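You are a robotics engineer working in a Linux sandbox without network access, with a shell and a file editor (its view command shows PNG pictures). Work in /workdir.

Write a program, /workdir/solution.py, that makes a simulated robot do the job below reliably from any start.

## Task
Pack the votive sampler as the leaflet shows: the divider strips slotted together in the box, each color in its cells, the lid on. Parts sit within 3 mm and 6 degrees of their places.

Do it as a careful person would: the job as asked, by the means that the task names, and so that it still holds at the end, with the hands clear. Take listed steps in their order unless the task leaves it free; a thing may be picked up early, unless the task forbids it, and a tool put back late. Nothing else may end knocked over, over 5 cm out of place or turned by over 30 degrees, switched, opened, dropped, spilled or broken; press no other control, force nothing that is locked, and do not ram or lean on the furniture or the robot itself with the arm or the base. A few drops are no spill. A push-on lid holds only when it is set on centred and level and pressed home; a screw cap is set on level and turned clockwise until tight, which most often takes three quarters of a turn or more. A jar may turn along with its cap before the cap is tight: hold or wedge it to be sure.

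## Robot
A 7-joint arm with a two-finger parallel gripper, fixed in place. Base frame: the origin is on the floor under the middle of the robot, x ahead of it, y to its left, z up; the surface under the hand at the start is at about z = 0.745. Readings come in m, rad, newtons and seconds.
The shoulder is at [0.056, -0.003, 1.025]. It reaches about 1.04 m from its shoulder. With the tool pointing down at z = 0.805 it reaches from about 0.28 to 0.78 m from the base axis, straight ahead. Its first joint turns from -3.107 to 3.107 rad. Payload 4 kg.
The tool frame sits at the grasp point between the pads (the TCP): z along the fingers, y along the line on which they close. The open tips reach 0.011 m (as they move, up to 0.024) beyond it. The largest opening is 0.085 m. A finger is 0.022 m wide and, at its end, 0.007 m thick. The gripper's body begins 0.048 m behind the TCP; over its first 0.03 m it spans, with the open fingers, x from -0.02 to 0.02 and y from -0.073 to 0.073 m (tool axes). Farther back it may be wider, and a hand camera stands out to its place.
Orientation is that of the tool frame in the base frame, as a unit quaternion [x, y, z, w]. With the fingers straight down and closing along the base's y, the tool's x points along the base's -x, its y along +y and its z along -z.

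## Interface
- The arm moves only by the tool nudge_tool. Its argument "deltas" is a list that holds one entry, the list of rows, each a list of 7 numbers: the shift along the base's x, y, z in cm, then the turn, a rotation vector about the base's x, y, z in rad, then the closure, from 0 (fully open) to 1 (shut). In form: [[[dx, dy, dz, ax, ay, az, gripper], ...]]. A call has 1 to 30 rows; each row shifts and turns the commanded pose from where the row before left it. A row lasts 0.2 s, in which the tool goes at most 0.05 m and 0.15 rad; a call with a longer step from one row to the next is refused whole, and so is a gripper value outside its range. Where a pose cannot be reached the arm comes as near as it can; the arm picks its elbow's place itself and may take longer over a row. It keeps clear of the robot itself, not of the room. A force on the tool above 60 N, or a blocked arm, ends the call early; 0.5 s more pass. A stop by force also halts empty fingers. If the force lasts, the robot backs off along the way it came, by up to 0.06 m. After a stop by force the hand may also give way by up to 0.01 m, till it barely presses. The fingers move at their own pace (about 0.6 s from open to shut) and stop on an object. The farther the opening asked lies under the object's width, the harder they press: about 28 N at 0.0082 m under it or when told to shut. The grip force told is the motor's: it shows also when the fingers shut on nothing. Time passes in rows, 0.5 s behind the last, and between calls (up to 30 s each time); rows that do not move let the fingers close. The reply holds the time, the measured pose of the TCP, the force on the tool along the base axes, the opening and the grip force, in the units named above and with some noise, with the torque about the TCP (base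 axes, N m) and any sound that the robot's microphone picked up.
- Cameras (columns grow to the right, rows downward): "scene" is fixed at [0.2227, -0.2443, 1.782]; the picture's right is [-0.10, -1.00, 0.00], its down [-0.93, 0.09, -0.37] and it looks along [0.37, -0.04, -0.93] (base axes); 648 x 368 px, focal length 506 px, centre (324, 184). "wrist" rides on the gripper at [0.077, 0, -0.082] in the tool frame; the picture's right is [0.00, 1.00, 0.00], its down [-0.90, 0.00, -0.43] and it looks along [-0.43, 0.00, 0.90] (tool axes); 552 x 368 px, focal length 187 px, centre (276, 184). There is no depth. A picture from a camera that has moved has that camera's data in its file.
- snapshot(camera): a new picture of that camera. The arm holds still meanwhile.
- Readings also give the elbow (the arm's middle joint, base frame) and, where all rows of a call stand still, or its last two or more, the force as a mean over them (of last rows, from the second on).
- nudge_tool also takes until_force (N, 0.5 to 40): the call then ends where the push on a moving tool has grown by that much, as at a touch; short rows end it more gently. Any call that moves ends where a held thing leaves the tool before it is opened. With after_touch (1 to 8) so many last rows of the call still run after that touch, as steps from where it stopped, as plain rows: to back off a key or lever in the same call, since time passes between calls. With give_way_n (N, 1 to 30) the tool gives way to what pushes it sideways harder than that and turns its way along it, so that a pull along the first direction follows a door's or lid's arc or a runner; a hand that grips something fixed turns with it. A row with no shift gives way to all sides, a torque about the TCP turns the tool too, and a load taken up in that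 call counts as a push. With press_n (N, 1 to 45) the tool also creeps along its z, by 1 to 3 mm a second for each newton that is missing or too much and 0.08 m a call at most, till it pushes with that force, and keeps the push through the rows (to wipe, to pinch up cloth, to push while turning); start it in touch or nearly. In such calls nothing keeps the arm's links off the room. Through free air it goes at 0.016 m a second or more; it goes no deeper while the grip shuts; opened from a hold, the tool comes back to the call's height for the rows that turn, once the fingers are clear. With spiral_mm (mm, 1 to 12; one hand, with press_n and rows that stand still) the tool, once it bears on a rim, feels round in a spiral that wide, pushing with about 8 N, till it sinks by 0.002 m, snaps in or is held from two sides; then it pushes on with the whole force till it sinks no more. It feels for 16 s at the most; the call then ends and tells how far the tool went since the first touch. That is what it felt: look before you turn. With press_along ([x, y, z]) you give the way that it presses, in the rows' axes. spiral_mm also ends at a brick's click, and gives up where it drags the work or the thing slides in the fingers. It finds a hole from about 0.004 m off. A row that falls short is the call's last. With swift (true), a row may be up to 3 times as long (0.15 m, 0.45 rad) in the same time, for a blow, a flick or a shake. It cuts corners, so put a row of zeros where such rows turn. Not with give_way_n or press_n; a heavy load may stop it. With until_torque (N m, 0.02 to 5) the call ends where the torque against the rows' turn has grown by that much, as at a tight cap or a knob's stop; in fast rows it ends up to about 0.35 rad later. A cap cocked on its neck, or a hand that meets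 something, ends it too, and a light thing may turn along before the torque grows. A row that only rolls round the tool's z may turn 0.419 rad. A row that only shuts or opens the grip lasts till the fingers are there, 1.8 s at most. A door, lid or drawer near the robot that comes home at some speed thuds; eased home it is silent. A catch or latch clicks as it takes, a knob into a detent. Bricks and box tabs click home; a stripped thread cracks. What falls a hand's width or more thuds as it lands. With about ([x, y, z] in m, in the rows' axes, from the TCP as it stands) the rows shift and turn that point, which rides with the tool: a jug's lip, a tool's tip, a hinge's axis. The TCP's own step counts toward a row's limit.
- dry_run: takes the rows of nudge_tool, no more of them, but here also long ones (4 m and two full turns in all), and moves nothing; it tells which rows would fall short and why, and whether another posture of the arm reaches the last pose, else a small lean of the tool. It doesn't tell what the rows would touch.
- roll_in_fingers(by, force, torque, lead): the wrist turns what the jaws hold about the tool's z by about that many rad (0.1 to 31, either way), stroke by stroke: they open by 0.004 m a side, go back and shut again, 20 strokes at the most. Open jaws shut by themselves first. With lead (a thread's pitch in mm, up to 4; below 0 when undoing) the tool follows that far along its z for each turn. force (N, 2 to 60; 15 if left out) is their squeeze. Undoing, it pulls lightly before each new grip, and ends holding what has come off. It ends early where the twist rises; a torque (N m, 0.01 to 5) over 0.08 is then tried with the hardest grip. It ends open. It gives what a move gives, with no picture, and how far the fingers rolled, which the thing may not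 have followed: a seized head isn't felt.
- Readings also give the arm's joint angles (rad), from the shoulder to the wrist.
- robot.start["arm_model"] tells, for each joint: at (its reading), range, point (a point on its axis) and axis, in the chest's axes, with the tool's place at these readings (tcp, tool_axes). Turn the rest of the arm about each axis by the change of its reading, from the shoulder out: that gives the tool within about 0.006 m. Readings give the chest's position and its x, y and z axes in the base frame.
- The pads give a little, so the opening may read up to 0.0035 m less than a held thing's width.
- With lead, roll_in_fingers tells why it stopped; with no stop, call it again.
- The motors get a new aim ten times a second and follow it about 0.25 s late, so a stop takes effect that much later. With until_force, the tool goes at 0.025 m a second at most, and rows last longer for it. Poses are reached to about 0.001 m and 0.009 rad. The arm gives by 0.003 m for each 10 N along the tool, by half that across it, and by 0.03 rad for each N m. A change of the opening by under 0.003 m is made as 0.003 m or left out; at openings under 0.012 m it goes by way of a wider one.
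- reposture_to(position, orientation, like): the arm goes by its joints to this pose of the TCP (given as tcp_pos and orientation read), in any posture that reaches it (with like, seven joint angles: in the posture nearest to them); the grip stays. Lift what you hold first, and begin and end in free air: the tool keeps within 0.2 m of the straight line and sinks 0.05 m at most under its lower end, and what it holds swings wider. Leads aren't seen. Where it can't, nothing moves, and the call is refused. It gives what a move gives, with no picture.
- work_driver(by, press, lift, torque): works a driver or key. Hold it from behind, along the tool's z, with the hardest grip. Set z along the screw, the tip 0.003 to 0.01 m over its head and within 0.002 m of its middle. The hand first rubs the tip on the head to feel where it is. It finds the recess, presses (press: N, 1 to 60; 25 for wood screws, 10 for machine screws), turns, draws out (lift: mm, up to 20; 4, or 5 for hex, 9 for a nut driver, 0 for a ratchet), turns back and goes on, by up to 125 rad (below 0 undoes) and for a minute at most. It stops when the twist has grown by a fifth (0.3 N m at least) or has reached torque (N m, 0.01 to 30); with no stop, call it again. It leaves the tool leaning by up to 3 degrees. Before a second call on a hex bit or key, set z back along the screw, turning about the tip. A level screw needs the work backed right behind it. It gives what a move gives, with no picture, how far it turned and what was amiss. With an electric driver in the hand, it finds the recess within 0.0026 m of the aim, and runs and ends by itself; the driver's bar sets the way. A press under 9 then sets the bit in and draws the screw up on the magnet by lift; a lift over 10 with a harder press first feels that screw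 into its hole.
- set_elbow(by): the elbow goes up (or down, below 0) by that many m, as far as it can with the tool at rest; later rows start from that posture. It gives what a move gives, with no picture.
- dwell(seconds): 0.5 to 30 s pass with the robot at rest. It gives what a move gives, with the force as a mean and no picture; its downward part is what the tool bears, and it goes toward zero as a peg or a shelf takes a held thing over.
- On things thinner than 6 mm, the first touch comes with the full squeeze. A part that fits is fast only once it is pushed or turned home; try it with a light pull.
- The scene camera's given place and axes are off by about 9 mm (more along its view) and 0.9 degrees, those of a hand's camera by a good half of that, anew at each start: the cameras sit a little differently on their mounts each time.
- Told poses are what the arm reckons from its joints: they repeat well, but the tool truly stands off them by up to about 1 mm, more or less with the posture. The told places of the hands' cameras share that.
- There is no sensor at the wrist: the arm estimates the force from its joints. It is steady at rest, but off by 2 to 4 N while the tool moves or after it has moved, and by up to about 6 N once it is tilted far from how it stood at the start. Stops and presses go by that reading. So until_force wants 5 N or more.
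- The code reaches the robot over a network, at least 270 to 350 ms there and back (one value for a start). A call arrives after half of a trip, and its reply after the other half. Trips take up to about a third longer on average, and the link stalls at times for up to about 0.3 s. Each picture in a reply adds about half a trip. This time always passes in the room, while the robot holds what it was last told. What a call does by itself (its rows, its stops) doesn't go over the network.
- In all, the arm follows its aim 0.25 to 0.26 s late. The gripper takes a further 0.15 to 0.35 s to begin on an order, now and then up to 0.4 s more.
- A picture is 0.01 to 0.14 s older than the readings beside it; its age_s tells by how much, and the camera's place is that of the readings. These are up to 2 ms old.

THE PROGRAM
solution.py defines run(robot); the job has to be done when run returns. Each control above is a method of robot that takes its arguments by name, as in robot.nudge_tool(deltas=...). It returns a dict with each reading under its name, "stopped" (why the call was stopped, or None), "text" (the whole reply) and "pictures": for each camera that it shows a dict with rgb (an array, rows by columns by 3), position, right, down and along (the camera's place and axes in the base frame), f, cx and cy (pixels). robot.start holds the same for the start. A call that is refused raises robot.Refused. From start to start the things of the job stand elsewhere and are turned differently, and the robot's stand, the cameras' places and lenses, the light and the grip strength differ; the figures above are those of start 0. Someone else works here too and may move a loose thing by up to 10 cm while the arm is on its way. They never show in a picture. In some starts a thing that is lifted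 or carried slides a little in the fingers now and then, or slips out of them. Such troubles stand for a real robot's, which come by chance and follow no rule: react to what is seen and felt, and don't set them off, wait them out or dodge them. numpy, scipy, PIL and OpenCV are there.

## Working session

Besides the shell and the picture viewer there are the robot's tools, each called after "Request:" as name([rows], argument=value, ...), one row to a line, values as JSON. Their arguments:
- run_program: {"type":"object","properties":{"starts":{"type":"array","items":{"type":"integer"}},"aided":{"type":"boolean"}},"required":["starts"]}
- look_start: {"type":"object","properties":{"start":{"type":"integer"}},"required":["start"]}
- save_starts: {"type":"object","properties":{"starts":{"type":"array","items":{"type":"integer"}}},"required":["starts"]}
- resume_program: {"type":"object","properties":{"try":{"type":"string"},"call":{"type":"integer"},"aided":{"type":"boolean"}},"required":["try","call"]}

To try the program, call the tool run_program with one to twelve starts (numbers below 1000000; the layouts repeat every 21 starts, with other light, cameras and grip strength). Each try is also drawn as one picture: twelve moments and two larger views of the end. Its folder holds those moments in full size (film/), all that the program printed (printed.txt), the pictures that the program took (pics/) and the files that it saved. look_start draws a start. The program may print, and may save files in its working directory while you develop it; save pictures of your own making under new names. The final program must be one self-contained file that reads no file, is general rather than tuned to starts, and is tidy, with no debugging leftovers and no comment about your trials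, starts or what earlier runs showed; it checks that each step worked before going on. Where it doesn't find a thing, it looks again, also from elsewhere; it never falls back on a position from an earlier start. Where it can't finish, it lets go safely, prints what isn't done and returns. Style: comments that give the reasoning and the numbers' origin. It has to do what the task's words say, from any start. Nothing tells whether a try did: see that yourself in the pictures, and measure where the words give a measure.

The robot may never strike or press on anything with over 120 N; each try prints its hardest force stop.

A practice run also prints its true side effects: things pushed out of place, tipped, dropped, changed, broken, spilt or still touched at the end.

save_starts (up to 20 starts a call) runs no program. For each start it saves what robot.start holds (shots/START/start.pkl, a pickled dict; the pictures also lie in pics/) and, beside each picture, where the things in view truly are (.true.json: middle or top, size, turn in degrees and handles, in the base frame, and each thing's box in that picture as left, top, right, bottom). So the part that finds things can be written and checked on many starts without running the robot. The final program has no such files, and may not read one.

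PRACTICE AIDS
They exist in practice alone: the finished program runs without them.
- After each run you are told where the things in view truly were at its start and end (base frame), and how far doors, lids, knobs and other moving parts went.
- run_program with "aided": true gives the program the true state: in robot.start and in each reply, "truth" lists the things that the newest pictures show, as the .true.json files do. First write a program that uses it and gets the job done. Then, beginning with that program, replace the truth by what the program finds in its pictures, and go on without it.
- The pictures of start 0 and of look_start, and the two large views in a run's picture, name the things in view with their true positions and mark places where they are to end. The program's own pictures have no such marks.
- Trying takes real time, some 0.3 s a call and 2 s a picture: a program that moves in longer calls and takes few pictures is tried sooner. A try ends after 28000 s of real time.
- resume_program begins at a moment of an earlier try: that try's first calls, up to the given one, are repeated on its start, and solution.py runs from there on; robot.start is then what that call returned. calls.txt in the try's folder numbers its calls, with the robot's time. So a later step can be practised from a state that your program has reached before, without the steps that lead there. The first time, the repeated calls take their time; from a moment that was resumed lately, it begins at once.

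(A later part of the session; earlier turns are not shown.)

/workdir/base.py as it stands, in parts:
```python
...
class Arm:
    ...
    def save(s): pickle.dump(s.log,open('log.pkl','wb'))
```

View /workdir/pics/a.png

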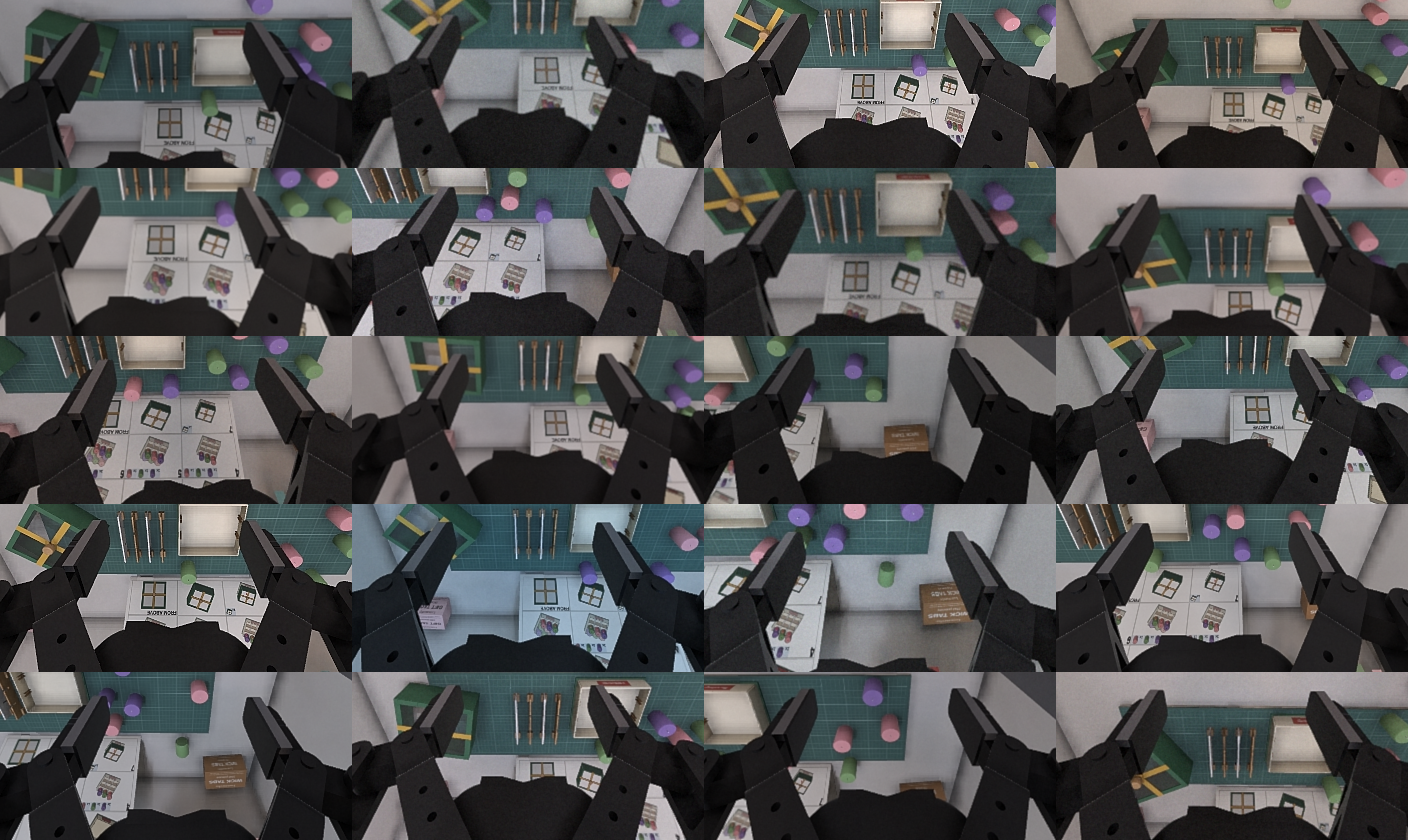

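```bash
cd /workdir; cat > meas.py <<'E'
import pickle,numpy as np,cv2
from scipy.spatial.transform import Rotation as Rot
from scipy.optimize import least_squares
from scipy.ndimage import map_coordinates
np.set_printoptions(precision=4,suppress=True,linewidth=200)
def pose(c,h):
    R=np.c_[c['right'],c['down'],c['along']]; U,_,V=np.linalg.svd(R);R=U@V
    return c['position']+R@h[:3], R@Rot.from_rotvec(h[3:6]).as_matrix()
def pr(c,h,P):
    p,R=pose(c,h);d=(np.asarray(P)-p)@R;f=c['f']*(1+(h[6] if len(h)>6 else 0))
    o=h[7:9] if len(h)>8 else 0
    return d[...,:2]/d[...,2:]*f+[c['cx']-.5,c['cy']-.5]+o
def samp(im,uv): return map_coordinates(im,[uv[...,1],uv[...,0]],order=1,mode='nearest')
def rect(c,h,o,ax,ay,nx,ny,res):
    g=np.asarray(o)+np.arange(nx)[None,:,None]*res*np.asarray(ax)+np.arange(ny)[:,None,None]*res*np.asarray(ay)
    uv=pr(c,h,g).astype(np.float32)
    return cv2.remap(c['rgb'],uv[...,0],uv[...,1],cv2.INTER_CUBIC)
E
cat > ba0.py <<'E'
from meas import *
L=pickle.load(open('runs/004_start0/log.pkl','rb'))
for c in L[:18:3]:
    R=Rot.from_quat(c['read']['orientation']).as_matrix();print(R.T@(c['position']-c['read']['tcp_pos']),Rot.from_matrix(R.T@np.c_[c['right'],c['down'],c['along']]).as_rotvec(degrees=True))
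V=L[:18]
def pts(b):
    t=np.linspace(-.9,.9,30);out=[]
    for k in range(4):
        a=b[3]+k*np.pi/2;n=np.array([np.cos(a),np.sin(a),0]);e=np.array([-n[1],n[0],0])
        out.append((b[:3]+n*b[4]+t[:,None]*b[4]*e,n,e))
    return out
x=np.r_[np.zeros(6),0.58,-0.26,0.788,0,0.0765]
for rng in (12,6,3,2,2):
    obs=[]
    for i,c in enumerate(V):
        g=cv2.GaussianBlur(c['rgb'][...,0].astype(float),(0,0),0.6)
        for k,(P,n,e) in enumerate(pts(x[6:])):
            if (pose(c,x[:6])[0]-P[0])@n>-0.003: continue
            uv=pr(c,x[:6],P);d=pr(c,x[:6],P+e*1e-3)-uv;d/=np.linalg.norm(d,axis=1)[:,None];N=np.c_[d[:,1],-d[:,0]]
            N*=np.sign(((pr(c,x[:6],P+n*1e-3)-uv)*N).sum(1))[:,None]
            s=np.arange(-rng,rng+.01,.25);pf=lambda o:samp(g,uv[:,None]+(s+o)[None,:,None]*N[:,None])
            gr=pf(-.7)-pf(.7);j=gr.argmax(1)
            ok=(j>0)&(j<len(s)-1)&(gr.max(1)>15)&(uv[:,0]>5)&(uv[:,0]<547)&(uv[:,1]>5)&((uv[:,1]<215)|((abs(uv[:,0]-271)<65)&(uv[:,1]<340)))
            obs.append((i,k,ok,uv+s[j][:,None]*N,N))
    def res(x):
        PP=pts(x[6:]);return np.concatenate([((pr(V[i],x[:6],PP[k][0])-q)*N).sum(1)[ok] for i,k,ok,q,N in obs])
    r=least_squares(res,x,loss='soft_l1',f_scale=.3,x_scale=1e-3);x=r.x;print(x*1000,np.median(abs(r.fun)),len(r.fun))
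PP=pts(x[6:])
for i,k,ok,q,N in obs:
    if ok.any():print((i,k,round(np.median(((pr(V[i],x[:6],PP[k][0])-q)*N).sum(1)[ok]),2).item()),end=' ')
np.save('h0.npy',x)
E
python3 ba0.py
```

```text
[ 0.0772  0.0004 -0.0816] [-20.0466 -19.9165  88.4098]
[ 0.0763  0.0003 -0.0816] [-19.9557 -19.9816  88.4072]
[ 0.077  -0.0005 -0.0812] [-19.9357 -19.9827  88.4365]
[ 0.0768 -0.     -0.0813] [-20.0888 -20.0354  88.2698]
[ 0.0774  0.0005 -0.0812] [-20.0912 -19.9804  88.4051]
[ 0.0767  0.0001 -0.0809] [-19.9174 -20.1137  88.3554]
[   2.8444    1.5273    7.3414   10.3601    1.7262    6.5409  578.9044 -259.955   785.9878    0.4886   76.5375] 0.21350226840947983 1213
[   2.854     1.514     7.8445   10.9438    1.7504    7.6708  578.9458 -259.9704  785.4722    0.1531   76.5897] 0.2442872082754987 1331
[   2.8419    1.5023    7.8459   10.8366    1.8096    7.6355  578.9494 -259.9663  785.4795    0.18     76.583 ] 0.24938905859374577 1332
[   2.8511    1.4986    7.8647   10.8687    1.7642    7.5582  578.9509 -259.9695  785.4644    0.2431   76.581 ] 0.25001743600126736 1332
[   2.8494    1.501     7.851    10.8483    1.7651    7.5996  578.9514 -259.9652  785.4779    0.1832   76.5816] 0.24986944602134983 1332
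(0, 0, -0.0) (0, 1, -0.25) (0, 2, -0.25) (0, 3, -0.01) (1, 0, -0.0) (1, 1, 0.0) (1, 2, 0.25) (1, 3, -0.51) (2, 0, 0.25) (2, 1, 0.0) (2, 2, -0.0) (2, 3, -0.25) (3, 0, -0.25) (3, 1, 0.25) (3, 2, -0.25) (3, 3, -0.0) (4, 0, 0.01) (4, 1, 0.25) (4, 2, -0.0) (4, 3, 0.25) (5, 0, 0.25) (5, 1, -0.25) (5, 2, 0.75) (5, 3, 0.25) (6, 0, 0.5) (6, 1, 0.01) (6, 2, -0.0) (6, 3, 0.25) (7, 0, -0.24) (7, 1, 0.25) (7, 2, 0.99) (7, 3, 0.37) (8, 0, 0.26) (8, 1, 0.0) (8, 2, 0.74) (8, 3, 0.25) (9, 0, 0.51) (9, 1, 0.0) (9, 3, -0.0) (10, 0, 0.01) (10, 1, -0.12) (10, 3, -0.0) (11, 1, -0.24) (11, 2, -1.5) (11, 3, -0.51) (12, 0, -0.25) (12, 1, -0.99) (12, 2, 0.0) (13, 0, 0.24) (13, 1, -0.25) (13, 2, 0.76) (14, 0, 0.5) (14, 2, 0.51) (14, 3, 0.0) (15, 0, -0.5) (15, 1, 0.0) (15, 2, -0.0) (15, 3, 0.37) (16, 0, 0.13) (16, 2, 0.74) (16, 3, -0.26) (17, 0, 0.0) (17, 2, -0.25) (17, 3, -1.0) 
```

```bash
cd /workdir; python3 - <<'E'
from meas import *
L=pickle.load(open('runs/004_start0/log.pkl','rb'));x=np.load('h0.npy')
a=rect(L[7],x[:6],[0.78,-0.02,0.752],[0,-1,0],[-1,0,0],1600,1050,0.0003)
a=np.clip(a*1.8,0,255).astype(np.uint8)
cv2.imwrite('pics/a.png',a[:,:,::-1])
E
```

```text
(no output)
```

View /workdir/pics/a.png

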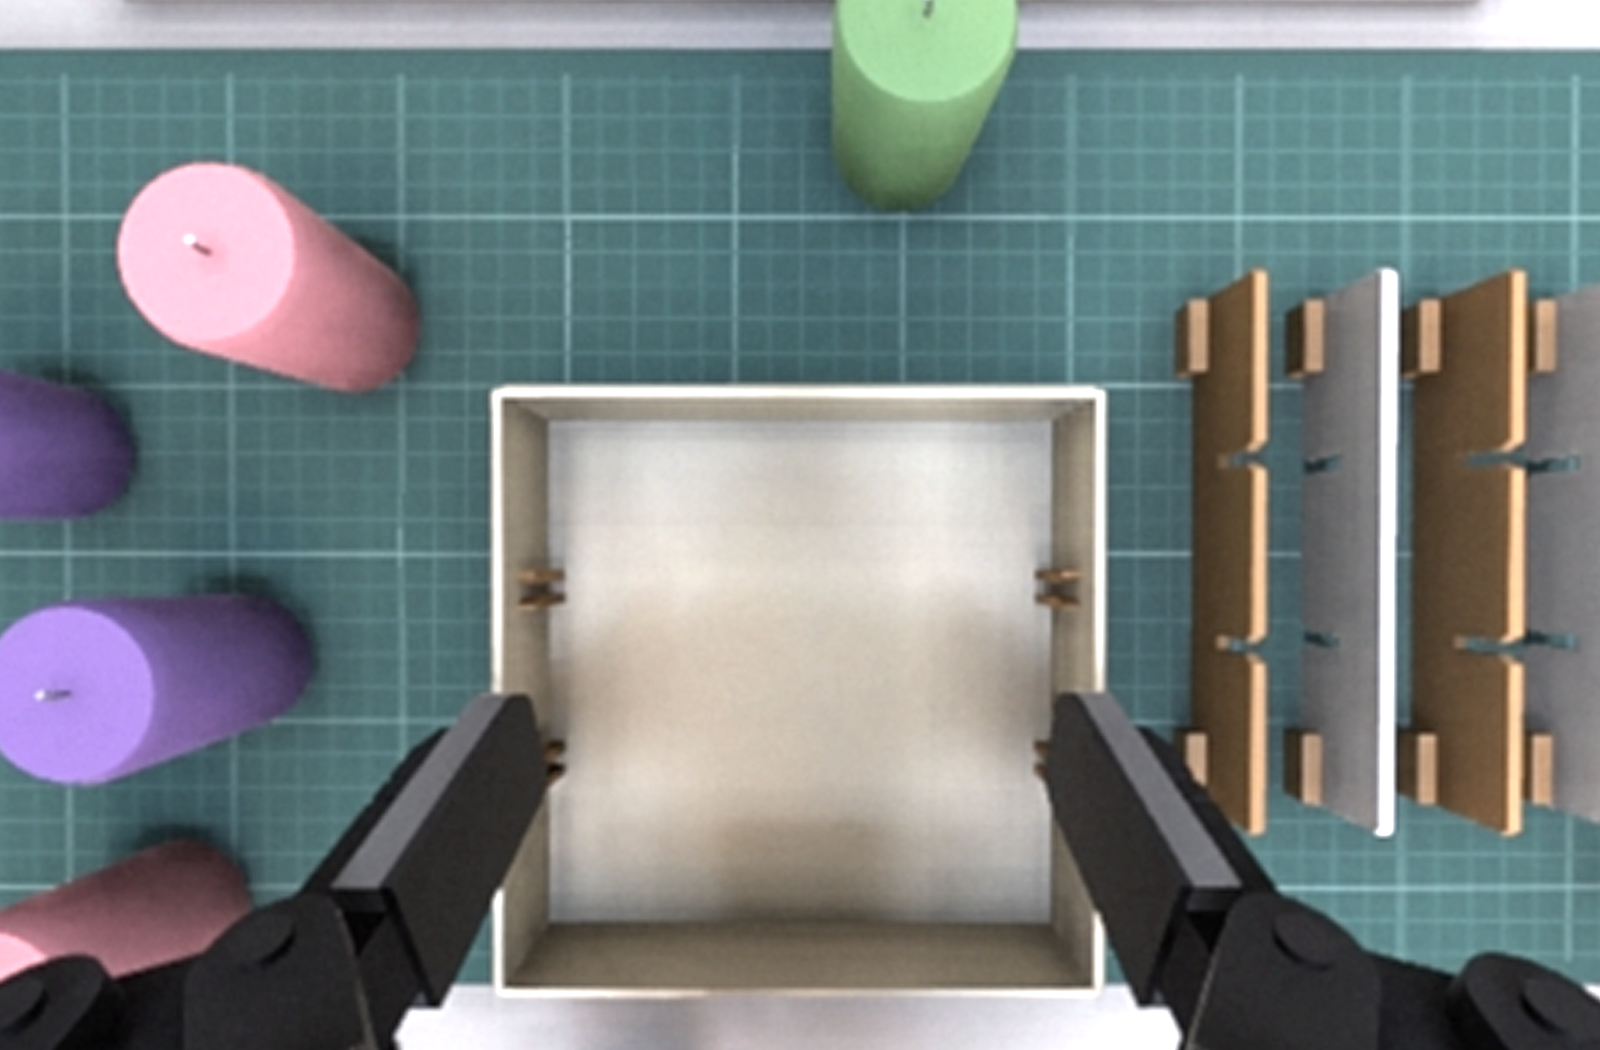

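```bash
cd /workdir; cat > ba1.py <<'E'
from meas import *
L=pickle.load(open('runs/004_start0/log.pkl','rb'));x0=np.load('h0.npy')
V=L[:24]
GX=[0.515,0.565,0.615,0.665,0.715];GY=list(0.16-0.05*np.arange(1,17))
lines=[(np.c_[np.full(160,g),np.linspace(-.66,.14,160),np.zeros(160)],np.array([1.,0,0])) for g in GX]+[(np.c_[np.linspace(.5,.75,50),np.full(50,g),np.zeros(50)],np.array([0,1.,0])) for g in GY]
nl=len(lines);nv=len(V)
def prk(c,h,intr,P):
    p,R=pose(c,h);d=(P-p)@R;u=d[:,:2]/d[:,2:];u=u*(1+intr[3]*(u*u).sum(1))[:,None]
    return u*c['f']*(1+intr[0])+[c['cx']-.5+intr[1],c['cy']-.5+intr[2]]
def unpack(x): return x[:6],x[6:10],x[10:13],x[13:13+nl],x[13+nl:].reshape(nv,6)
x=np.r_[x0[:6],0,0,0,0,-.001,0,.753,np.zeros(nl),np.zeros(6*nv)]
for rng,sig in ((3,1e-5),(2,1),(1.5,1)):
    h,intr,o,lo,dv=unpack(x);obs=[]
    for i,c in enumerate(V):
        im=cv2.GaussianBlur(c['rgb'].astype(np.float32),(0,0),0.6);g=im[...,0]+im[...,1]
        mat=((im[...,1]>1.15*im[...,0])&(im[...,2]>1.15*im[...,0])&(im[...,1]>35)).astype(np.uint8);mat=cv2.erode(mat,np.ones((7,7)))
        PP=[];QQ=[];NN=[];KK=[];nn=[]
        for k,(P0,n) in enumerate(lines):
            P=P0+o+n*lo[k];p,R=pose(c,h+dv[i])
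            f=((P-p)@R)[:,2]>.03;P=P[f];P0=P0[f]
            if not len(P):continue
            uv=prk(c,h+dv[i],intr,P);d=prk(c,h+dv[i],intr,P+np.array([n[1],n[0],0])*1e-3)-uv;d/=np.linalg.norm(d,axis=1)[:,None];N=np.c_[d[:,1],-d[:,0]]
            s=np.arange(-rng,rng+.01,.1);pf=lambda o:sum(map_coordinates(g,(uv[:,None]+(s+o)[None,:,None]*N[:,None]+t*d[:,None])[...,::-1].transpose(2,0,1),order=1) for t in(-2,0,2))/3
            gr=sum(pf(t) for t in (-.5,0,.5))/3-(pf(-1.5)+pf(1.5)+pf(-2)+pf(2))/4;j=gr.argmax(1)
            ok=(j>0)&(j<len(s)-1)&(gr.max(1)>6)&(uv[:,0]>5)&(uv[:,0]<547)&(uv[:,1]>5)&(uv[:,1]<363)&(samp(mat,uv)>0)
            PP.append(P0[ok]);QQ.append((uv+s[j][:,None]*N)[ok]);NN.append(N[ok]);KK.append(np.full(ok.sum(),k));nn.append(np.tile(n,(ok.sum(),1)))
        obs.append([np.concatenate(a) for a in(PP,QQ,NN,KK,nn)])
    def res(x):
        h,intr,o,lo,dv=unpack(x)
        return np.concatenate([((prk(V[i],h+dv[i],intr,P+o+n*lo[K][:,None])-Q)*N).sum(1)/.3 for i,(P,Q,N,K,n) in enumerate(obs)]+[lo/3e-4,(dv/np.array([4e-4]*3+[2e-3]*3)/sig).ravel()])
    r=least_squares(res,x,loss='soft_l1',x_scale=1e-3,max_nfev=12);x=r.x
    h,intr,o,lo,dv=unpack(x);print(h*1e3,intr,o,np.median(abs(r.fun))*.3,len(r.fun))
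print(lo*1e3)
for i,c in enumerate(V):
    p0,R0=pose(c,h);p1,R1=pose(c,h+dv[i]);t=np.array(c['read']['tcp_pos']);tl=R0.T@(t-p0)
    print(i,np.round((p1+R1@tl-t)*1e3,2),np.round(Rot.from_matrix(R1@R0.T).as_rotvec()*1e3,1),len(obs[i][0]),np.round(c['read']['joint angles'],2))
np.save('h1.npy',np.array([np.r_[h+d,intr[:3]] for d in dv]));np.save('o1.npy',o)
E
time python3 ba1.py
```

```text
[2.9643 0.5826 7.4541 3.2315 1.525  7.4415] [-0.0011  0.0167 -0.0048 -0.0005] [-0.0014 -0.0003  0.7534] 0.15284369628661001 5871
[3.1616 0.1424 7.9044 4.0827 1.2375 7.3147] [-0.0023  0.1245 -0.3732 -0.0002] [-0.0011 -0.0005  0.753 ] 0.09199325500836608 5876
[3.1166 0.2976 7.5234 3.4124 1.3041 7.3133] [-0.0012  0.0772 -0.1717 -0.0003] [-0.0012 -0.0005  0.7533] 0.09888190142677113 5858
[-0.1115 -0.0182 -0.018   0.0537  0.0901 -0.1455  0.2306  0.663  -0.3346  0.2172 -0.2485 -0.0349 -0.2508 -0.0971 -0.1659 -0.0543  0.1642 -0.027   0.3036 -0.2017  0.6184]
0 [ 0.18 -0.01 -0.24] [-1.6 -2.  -0.1] 277 [-0.55  0.83 -0.17  1.25  0.14  1.07 -2.07]
1 [ 0.2   0.15 -0.25] [-0.5 -1.3  0.3] 239 [-0.65  0.86 -0.38  1.25  0.32  1.09 -1.32]
2 [0.38 0.15 0.01] [-0.5 -0.4  0.1] 263 [-0.74  0.9  -0.56  1.25  0.47  1.13 -0.63]
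3 [ 0.05  0.13 -0.24] [-0.7 -0.9 -0.4] 238 [-0.81  0.95 -0.74  1.24  0.63  1.18  0.06]
4 [ 0.1 -0.1  0.1] [-0.8 -0.6  0.1] 330 [-0.87  1.   -0.9   1.25  0.77  1.24  0.76]
5 [-0.16 -0.4   0.03] [-0.7 -1.9  0.4] 254 [-0.91  1.06 -1.04  1.24  0.89  1.31  1.48]
6 [ 0.11 -0.15  0.14] [-1.  -2.  -0.2] 248 [-0.94  1.12 -1.18  1.24  1.    1.38  2.12]
7 [0.1  0.02 0.  ] [-0.3 -0.7  0.3] 437 [-1.08  0.81 -0.8   1.72  0.74  0.49 -0.03]
8 [ 0.1  -0.17 -0.21] [-0.5 -0.9 -0.3] 290 [-1.08  0.82 -0.7   1.84  0.8   0.34 -0.07]
9 [ 0.12 -0.03  0.1 ] [ 0.2 -0.7  0.5] 343 [-0.86  0.77 -0.58  1.86  0.79  0.27 -0.23]
10 [ 0.01 -0.09  0.28] [-0.3  0.2  0. ] 301 [-1.14  0.95 -0.8   1.62  0.77  0.5   0.08]
11 [ 0.17  0.08 -0.41] [ 0.5  0.6 -0.4] 93 [-0.5   1.24 -0.58  0.52  0.65  1.88  0.23]
12 [-0.2   0.41  0.13] [-2.3 -2.6 -2.2] 141 [-0.85  1.08 -0.56  0.92  0.12  1.44 -1.09]
13 [ 0.12 -0.02  0.08] [ 0.  -1.4  0.3] 162 [-0.74  0.98 -0.4   1.14  0.37  1.09 -1.25]
14 [0.16 0.07 0.05] [ 0.2 -2.1  0.5] 137 [-0.29  0.83 -0.07  1.51  0.68  0.82 -1.81]
15 [-0.11 -0.09 -0.03] [-0.7 -1.4 -0.5] 236 [-0.82  0.95 -0.75  1.25  0.65  1.18  0.04]
16 [-0.04  0.04  0.05] [-0.5 -0.4  0.4] 145 [-0.86  1.08 -1.03  1.39  0.95  1.2   1.3 ]
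17 [0.24 0.26 0.21] [-1.   0.   0.5] 134 [-0.69  0.95 -0.85  1.46  1.19  1.25  1.09]
18 [ 0.1  -0.1   0.24] [-1.8 -0.5 -1.2] 196 [-0.86  1.31 -1.02  0.63  0.97  1.49  1.9 ]
19 [-0.13 -0.07  0.23] [-0.4 -2.4  0.3] 133 [-0.81  1.12 -0.89  1.1   1.19  1.28  1.46]
20 [ 0.1  -0.2  -0.04] [-1.1  0.3 -0.1] 344 [-1.05  1.1  -0.9   1.16  0.78  0.98  0.21]
21 [-0.02 -0.17  0.01] [ 0.4 -0.4 -0.4] 364 [-1.05  1.19 -0.9   0.92  0.74  1.09  0.39]
22 [-0.08 -0.05 -0.12] [-0.3 -1.8  0.1] 248 [-0.77  1.15 -0.55  0.74  0.51  1.34 -1.16]
23 [ 0.22 -0.34 -0.01] [0.1 0.5 0.6] 140 [-0.72  1.44 -0.62  0.04  0.37  1.85 -0.91]
real	0m12.474s
user	0m16.619s
sys	0m0.196s
```

```bash
cd /workdir; cat > m2.py <<'E'
from meas import *
L=pickle.load(open('runs/004_start0/log.pkl','rb'));H=np.load('h1.npy');o=np.load('o1.npy');O=np.r_[o[:2],o[2]-.754]
def panel(i,org,ax,ay,w,h,res,gain=2.0,tick=5):
    a=rect(L[i],H[i] if i<len(H) else H.mean(0),np.array(org)+O,ax,ay,int(w/res),int(h/res),res)
    a=np.clip(a*gain,0,255).astype(np.uint8).copy()
    for k in np.arange(0,w*1000+.1,tick):
        u=int(round(k/1000/res));cv2.line(a,(u,0),(u,8),(255,0,0),1);cv2.line(a,(u,a.shape[0]-8),(u,a.shape[0]),(255,0,0),1)
    for k in np.arange(0,h*1000+.1,tick):
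        u=int(round(k/1000/res));cv2.line(a,(0,u),(8,u),(255,0,0),1)
    return a
E
python3 - <<'E'
from m2 import *
r=1e-4
a=[panel(9,[0.66,-0.3765,0.789],[-1,0,0],[0,0,-1],.16,.04,r) if 0 else panel(8,[0.695,-0.3765,0.789],[-1,0,0],[0,0,-1],.16,.04,r),
panel(8,[0.695,-0.4095,0.789],[-1,0,0],[0,0,-1],.16,.04,r),
panel(9,[0.66,-0.26-.074,0.794],[-1,0,0],[0,0,-1],.16,.04,r),
panel(13,[0.66,-0.26+.074,0.794],[-1,0,0],[0,0,-1],.16,.04,r)]
cv2.imwrite('pics/a.png',np.vstack(a)[:,:,::-1])
E
```

```text
(no output)
```

View /workdir/pics/a.png

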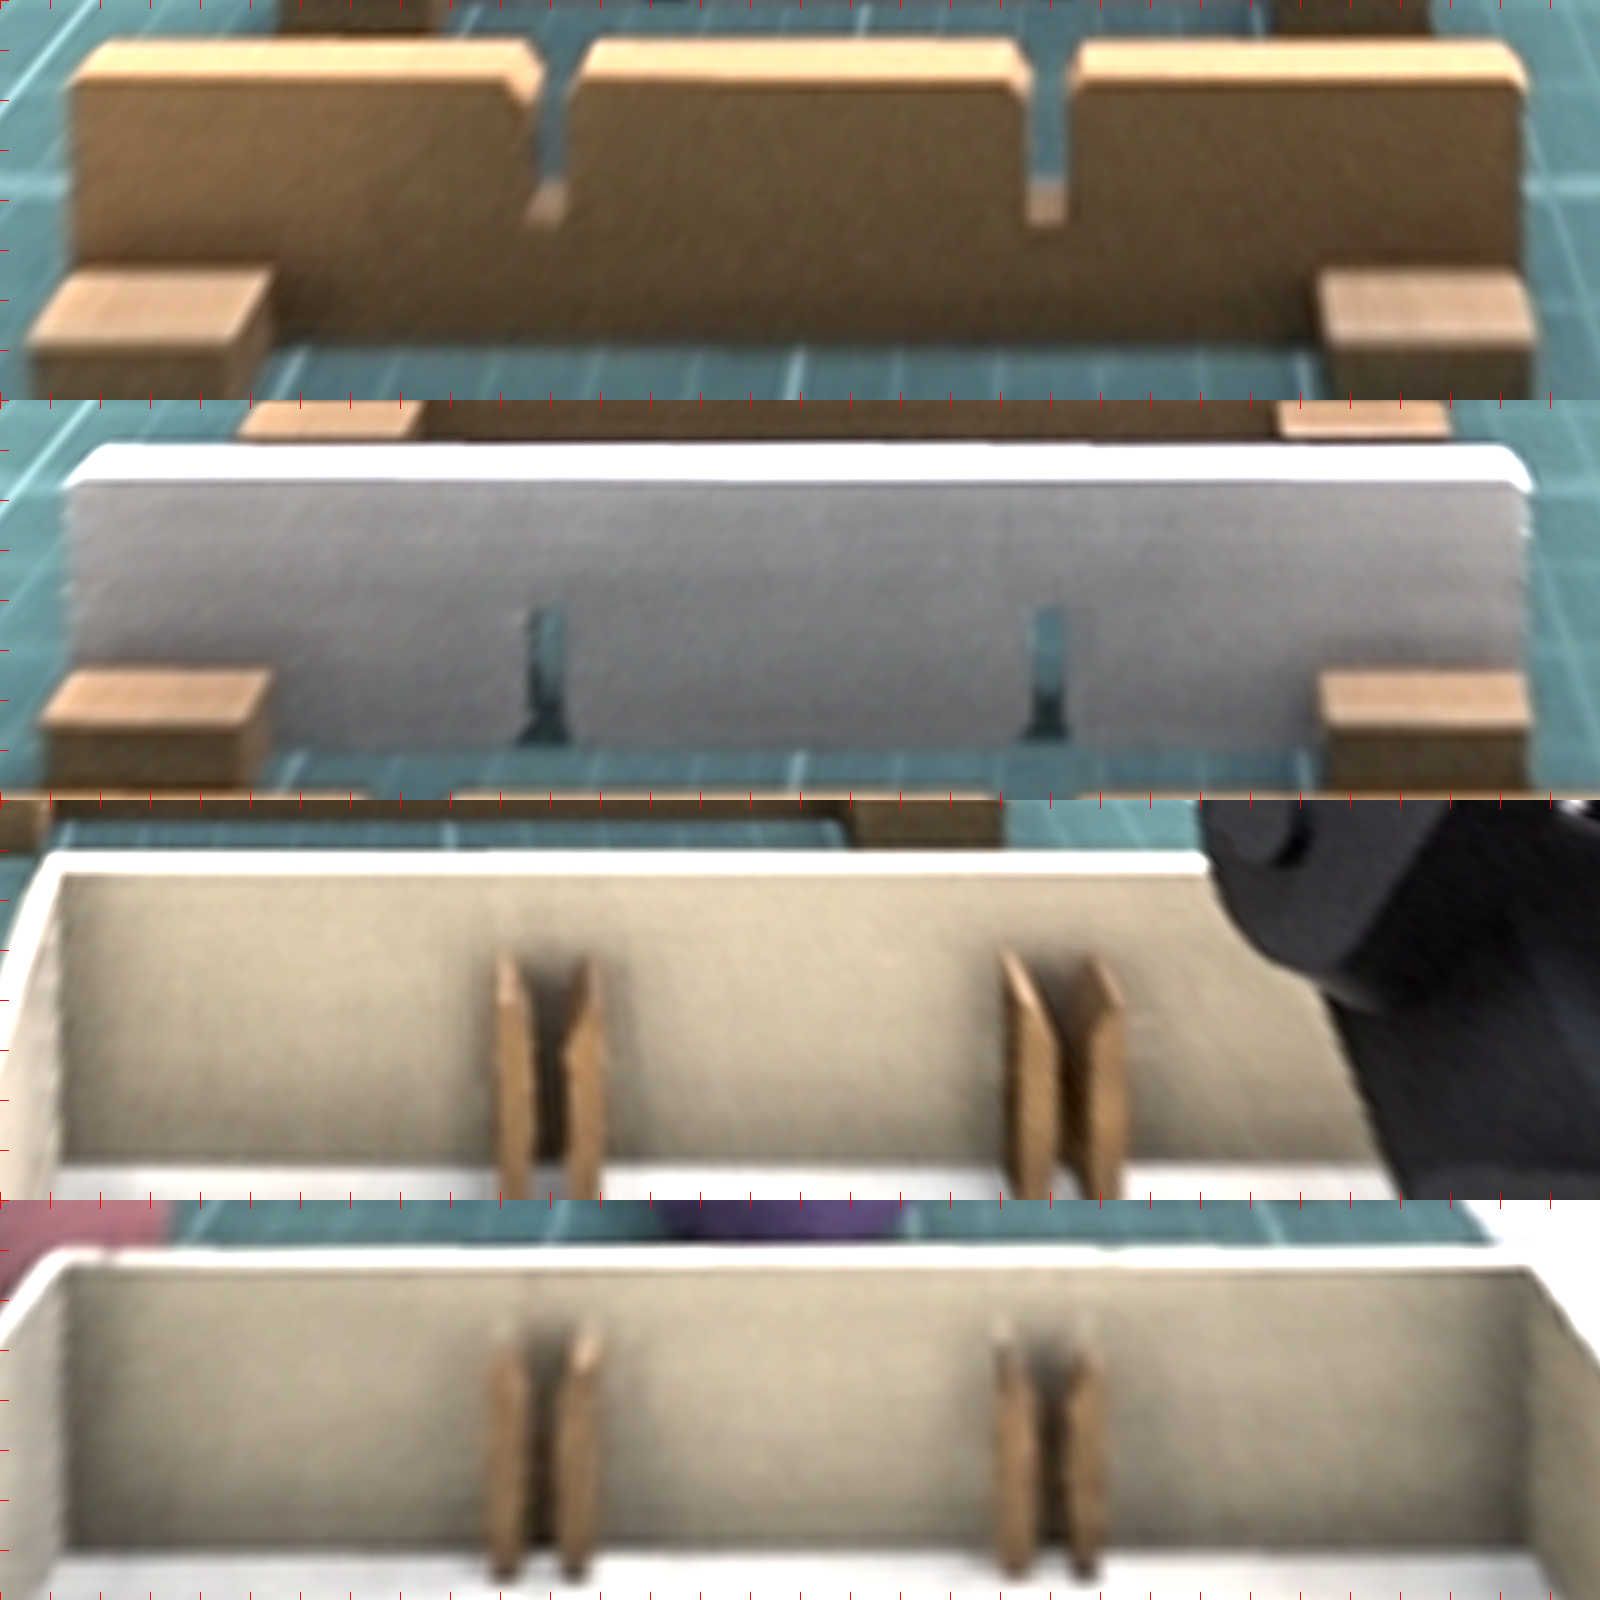

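```bash
cd /workdir; python3 - <<'E'
from m2 import *
# rim profile: rays of brightness edges across the -y wall from several views, in the (y,z) plane
import itertools
def edges(i,P0,n,e,span=0.012):
    s=np.arange(-span,span,5e-5);t=np.linspace(-.012,.012,13)
    P=P0+O+s[None,:,None]*n+t[:,None,None]*e
    g=samp(L[i]['rgb'][...,0].astype(float),pr(L[i],H[i],P)).mean(0);d=np.gradient(np.convolve(g,np.ones(9)/9,'same'))*20
    p,_=pose(L[i],H[i]);v=(p-O-P0);sl=(v@n)/v[2]
    pk=[(round(s[j]*1e3,2).item(),int(d[j])) for j in range(10,len(s)-10) if abs(d[j])==abs(d[j-9:j+10]).max() and abs(d[j])>5]
    print(i,'slope',round(sl,2),'mm/px',round(np.linalg.norm(v)/.187,2),pk)
for i in (8,9,10,13,18,19,20,22,14): edges(i,np.array([0.58,-0.335,0.788]),np.array([0,-1.,0]),np.array([1.,0,0]))
print()
for i in (8,7,3,15,16,13): edges(i,np.array([0.655,-0.26,0.788]),np.array([1.,0,0]),np.array([0,1.,0]))
a=np.radians(69);ex=np.array([np.cos(a),np.sin(a),0]);ey=np.array([-ex[1],ex[0],0]);C=np.array([.555,-.608,0])
r=2.5e-4
A=[panel(i,C-.1*ex+.1*ey+[0,0,.818],ex,-ey,.2,.2,r,1.7,10) for i in (24,28)]
Bm=[]
for i in (28,31):
    p,_=pose(L[i],H.mean(0));v=C-p;v[2]=0;v/=np.linalg.norm(v);u=np.array([v[1],-v[0],0]);print(p)
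    Bm.append(panel(i,C-.04*u+[0,0,.85],u,[0,0,-1],.08,.05,1e-4,1.7))
cv2.imwrite('pics/a.png',np.vstack([np.hstack(A),np.hstack(Bm)])[:,:,::-1])
E
```

```text
8 slope -0.6 mm/px 0.76 [(-1.75, 77), (0.2, -102), (10.7, 5)]
9 slope -1.09 mm/px 0.98 [(-1.9, 66), (-0.0, -101), (3.4, -9), (6.55, 15), (10.45, -10)]
10 slope -0.1 mm/px 0.68 [(-7.4, -8), (-4.0, 24), (-2.1, 7), (-0.2, 20), (1.15, -62)]
13 slope 0.6 mm/px 0.6 [(-5.85, -8), (-1.7, 25), (-0.15, -10), (2.45, -20), (9.95, -6)]
18 slope 0.02 mm/px 0.56 [(-7.45, -5), (-5.4, -23), (-2.2, 98), (-0.55, -57), (1.2, -117)]
19 slope -0.57 mm/px 0.58 [(-9.45, 6), (-1.95, 67), (0.3, -95)]
20 slope 0.36 mm/px 0.85 [(-1.85, 14), (-0.35, -30), (1.85, -31), (6.4, -5), (9.65, -15)]
22 slope 1.17 mm/px 0.91 [(-1.3, -13), (0.35, -23), (1.5, -6), (3.75, -23), (4.85, -11)]
14 slope -0.33 mm/px 0.68 [(-9.8, -25), (-6.8, 9), (-2.1, 79), (0.5, -115)]

8 slope -0.57 mm/px 0.75 [(-1.35, 46), (0.6, -80), (8.95, -5)]
7 slope -0.24 mm/px 0.89 [(-7.2, -8), (-1.15, 39), (1.4, -52), (9.15, 5), (10.0, -5)]
3 slope -0.01 mm/px 0.73 [(-5.1, -6), (-4.5, -6), (-2.65, -6), (-1.4, 46), (0.35, -37), (2.1, -67), (4.4, 5), (5.0, -6), (7.25, 16), (8.4, -10)]
15 slope -0.01 mm/px 0.73 [(-5.5, -6), (-1.25, 52), (0.5, -24), (2.25, -66), (7.35, 19), (8.0, -17)]
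16 slope -0.74 mm/px 0.97 [(-9.95, -5), (-8.8, -7), (-7.6, -7), (-6.15, -7), (-3.4, -8), (8.25, -15), (11.0, 9)]
13 slope -0.8 mm/px 0.97 [(-9.95, -5), (-8.9, -5), (-7.55, -6), (-6.5, -7), (-5.3, -7), (-3.55, -7), (-2.45, -6), (0.05, -11)]
[ 0.4388 -0.5384  0.964 ]
[ 0.4439 -0.4307  0.9439]
```

View /workdir/pics/a.png

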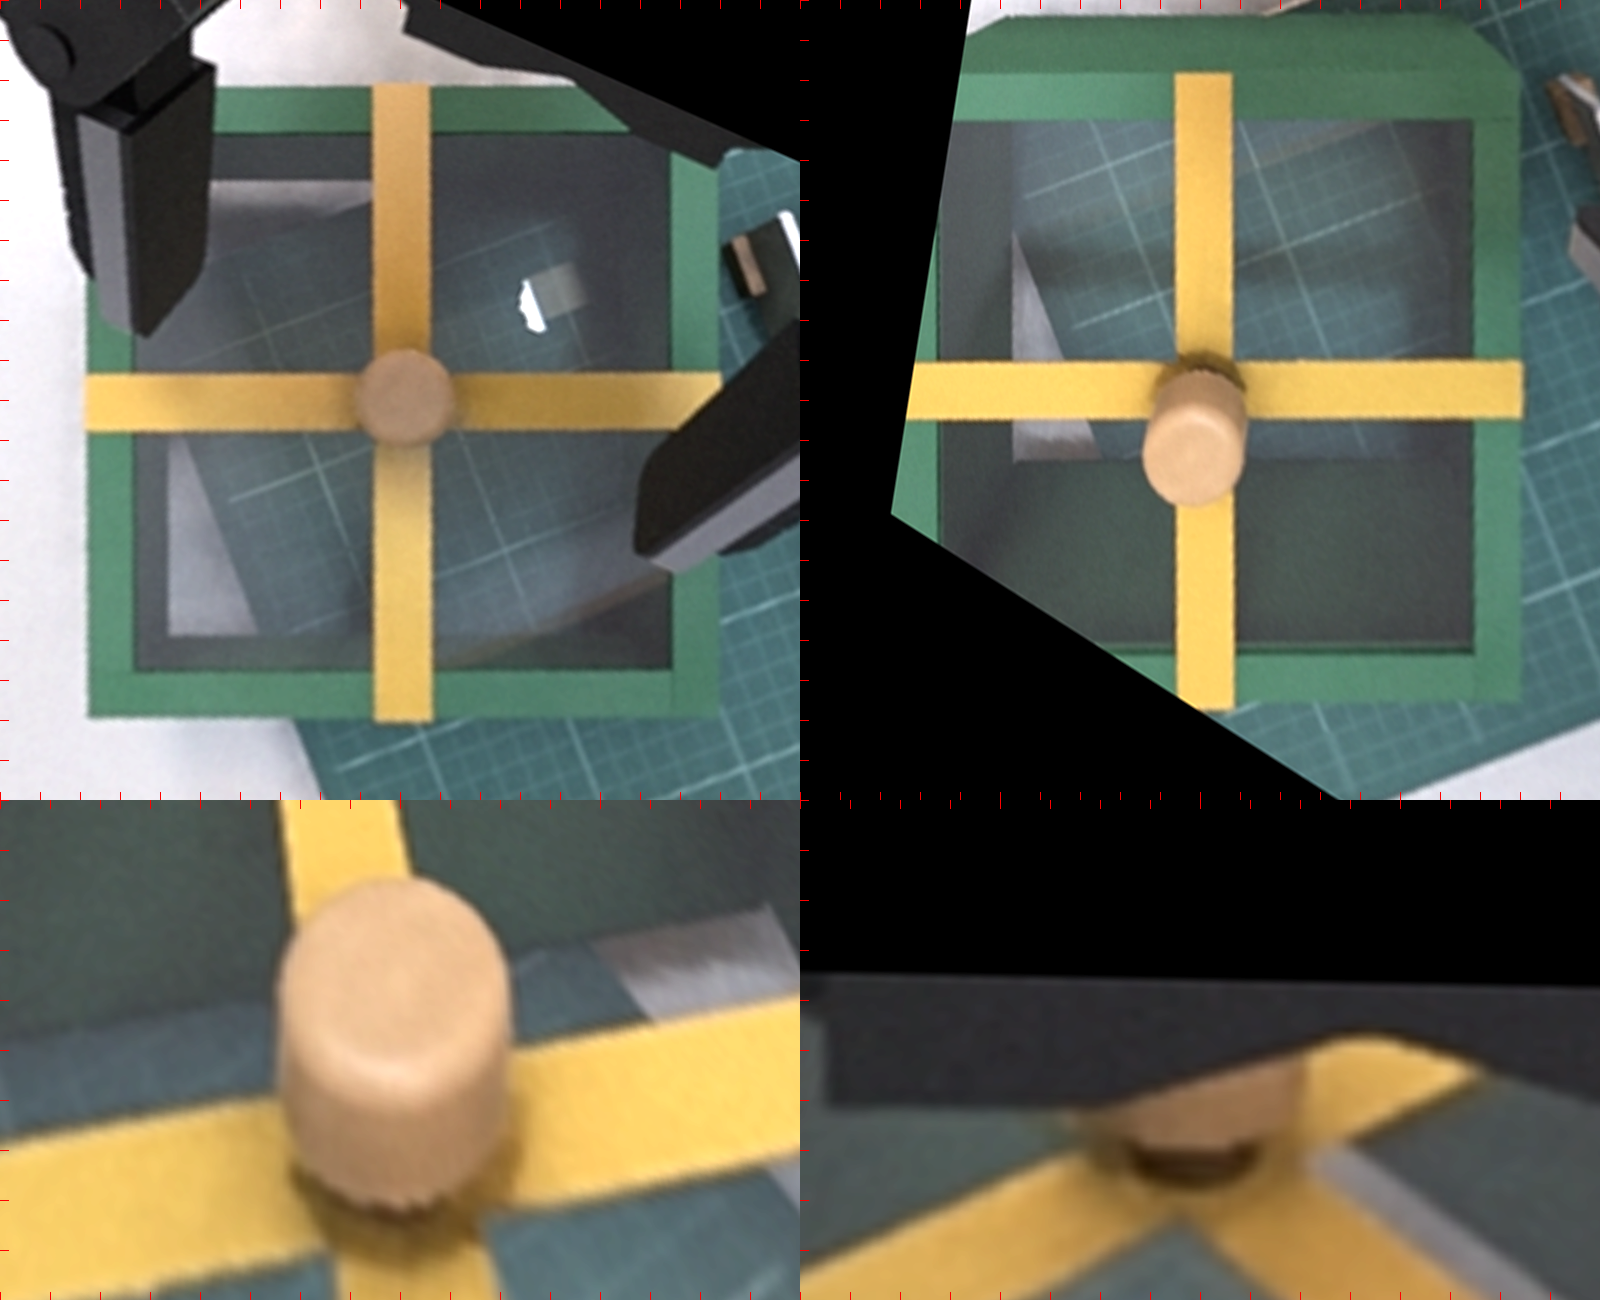

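```bash
cd /workdir
python3 - <<'E'
from m2 import *
h=H.mean(0)
def parts(gap):
    a=gap/2;tip=0.0245-0.057*(1-np.sqrt(1-((a-0.005)/0.057)**2))
    out=[]
    for s in(-1,1):
        for w,poly in((.011,[(a,tip),(a+.007,tip),(a+.013,tip-.0375),(a,tip-.0375)]),(.0195,[(a+.001,tip-.0375),(a+.016,tip-.0375),(a+.031,tip-.055),(.062+.26*a,-.078),(.008,-.078)])):
            out.append(np.array([(x,s*y,z) for x in(-w,w) for y,z in poly]))
    out.append(np.array([(x,y,z) for x in(-.0375,.0375) for y in(-.04,.04) for z in(-.075,-.08)]))
    return out
ims=[]
for i in (33,38,40,43):
    c=L[i];R=Rot.from_quat(c['read']['orientation']).as_matrix();t=np.array(c['read']['tcp_pos'])
    im=cv2.resize(np.clip((c['rgb']/255.)**.6*255,0,255).astype(np.uint8)[180:],None,fx=3,fy=3)
    for P in parts(c['read']['finger_gap']):
        uv=(pr(c,h,P@R.T+t)+.5-[0,180])*3
        cv2.polylines(im,[cv2.convexHull(uv.astype(np.int32))],True,(255,0,0),1)
    ims.append(im[:,:828])
cv2.imwrite('pics/a.png',np.vstack([np.hstack(ims[:2]),np.hstack(ims[2:])])[:,:,::-1])
# votive shape
obs=[]
for i in (32,33,34,35,36):
    im=L[i]['rgb'].astype(float);k=(im[...,2]-im[...,1])/(im.sum(2)+10)
    k=cv2.resize(k,None,fx=4,fy=4,interpolation=cv2.INTER_CUBIC)
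    m=(k>.085).astype(np.uint8);u=((pr(L[i],h,np.array([.413,-.296,.767]))+.5)*4).astype(int)
    cs=[c[:,0] for c in cv2.findContours(m,0,1)[0] if cv2.pointPolygonTest(c,(int(u[0]),int(u[1])),False)>0]
    if cs:
        q=(cs[0]+.5)/4-.5;dark=cv2.dilate((im.sum(2)<130).astype(np.uint8),np.ones((7,7)));q=q[samp(dark,q)==0][::4];obs.append((i,q))
A=np.linspace(0,2*np.pi,120,endpoint=False);N=np.c_[np.cos(A),np.sin(A)]
def res(x):
    P=np.r_[np.c_[x[0]+x[2]*N[:,0],x[1]+x[2]*N[:,1],np.full(120,.7443)],np.c_[x[0]+x[3]*N[:,0],x[1]+x[3]*N[:,1],np.full(120,.7443+x[4])]]
    return np.concatenate([(q@N.T-(pr(L[i],h,P)@N.T).max(0)).max(1) for i,q in obs])
r=least_squares(res,[.413,-.296,.019,.021,.044],loss='cauchy',f_scale=.5,x_scale=1e-3);print(r.x*1e3,np.median(abs(r.fun)),len(obs))
E
```

```text
[ 411.6511 -295.8153   17.7964   20.4977   46.8912] 0.22411739628151395 4
```

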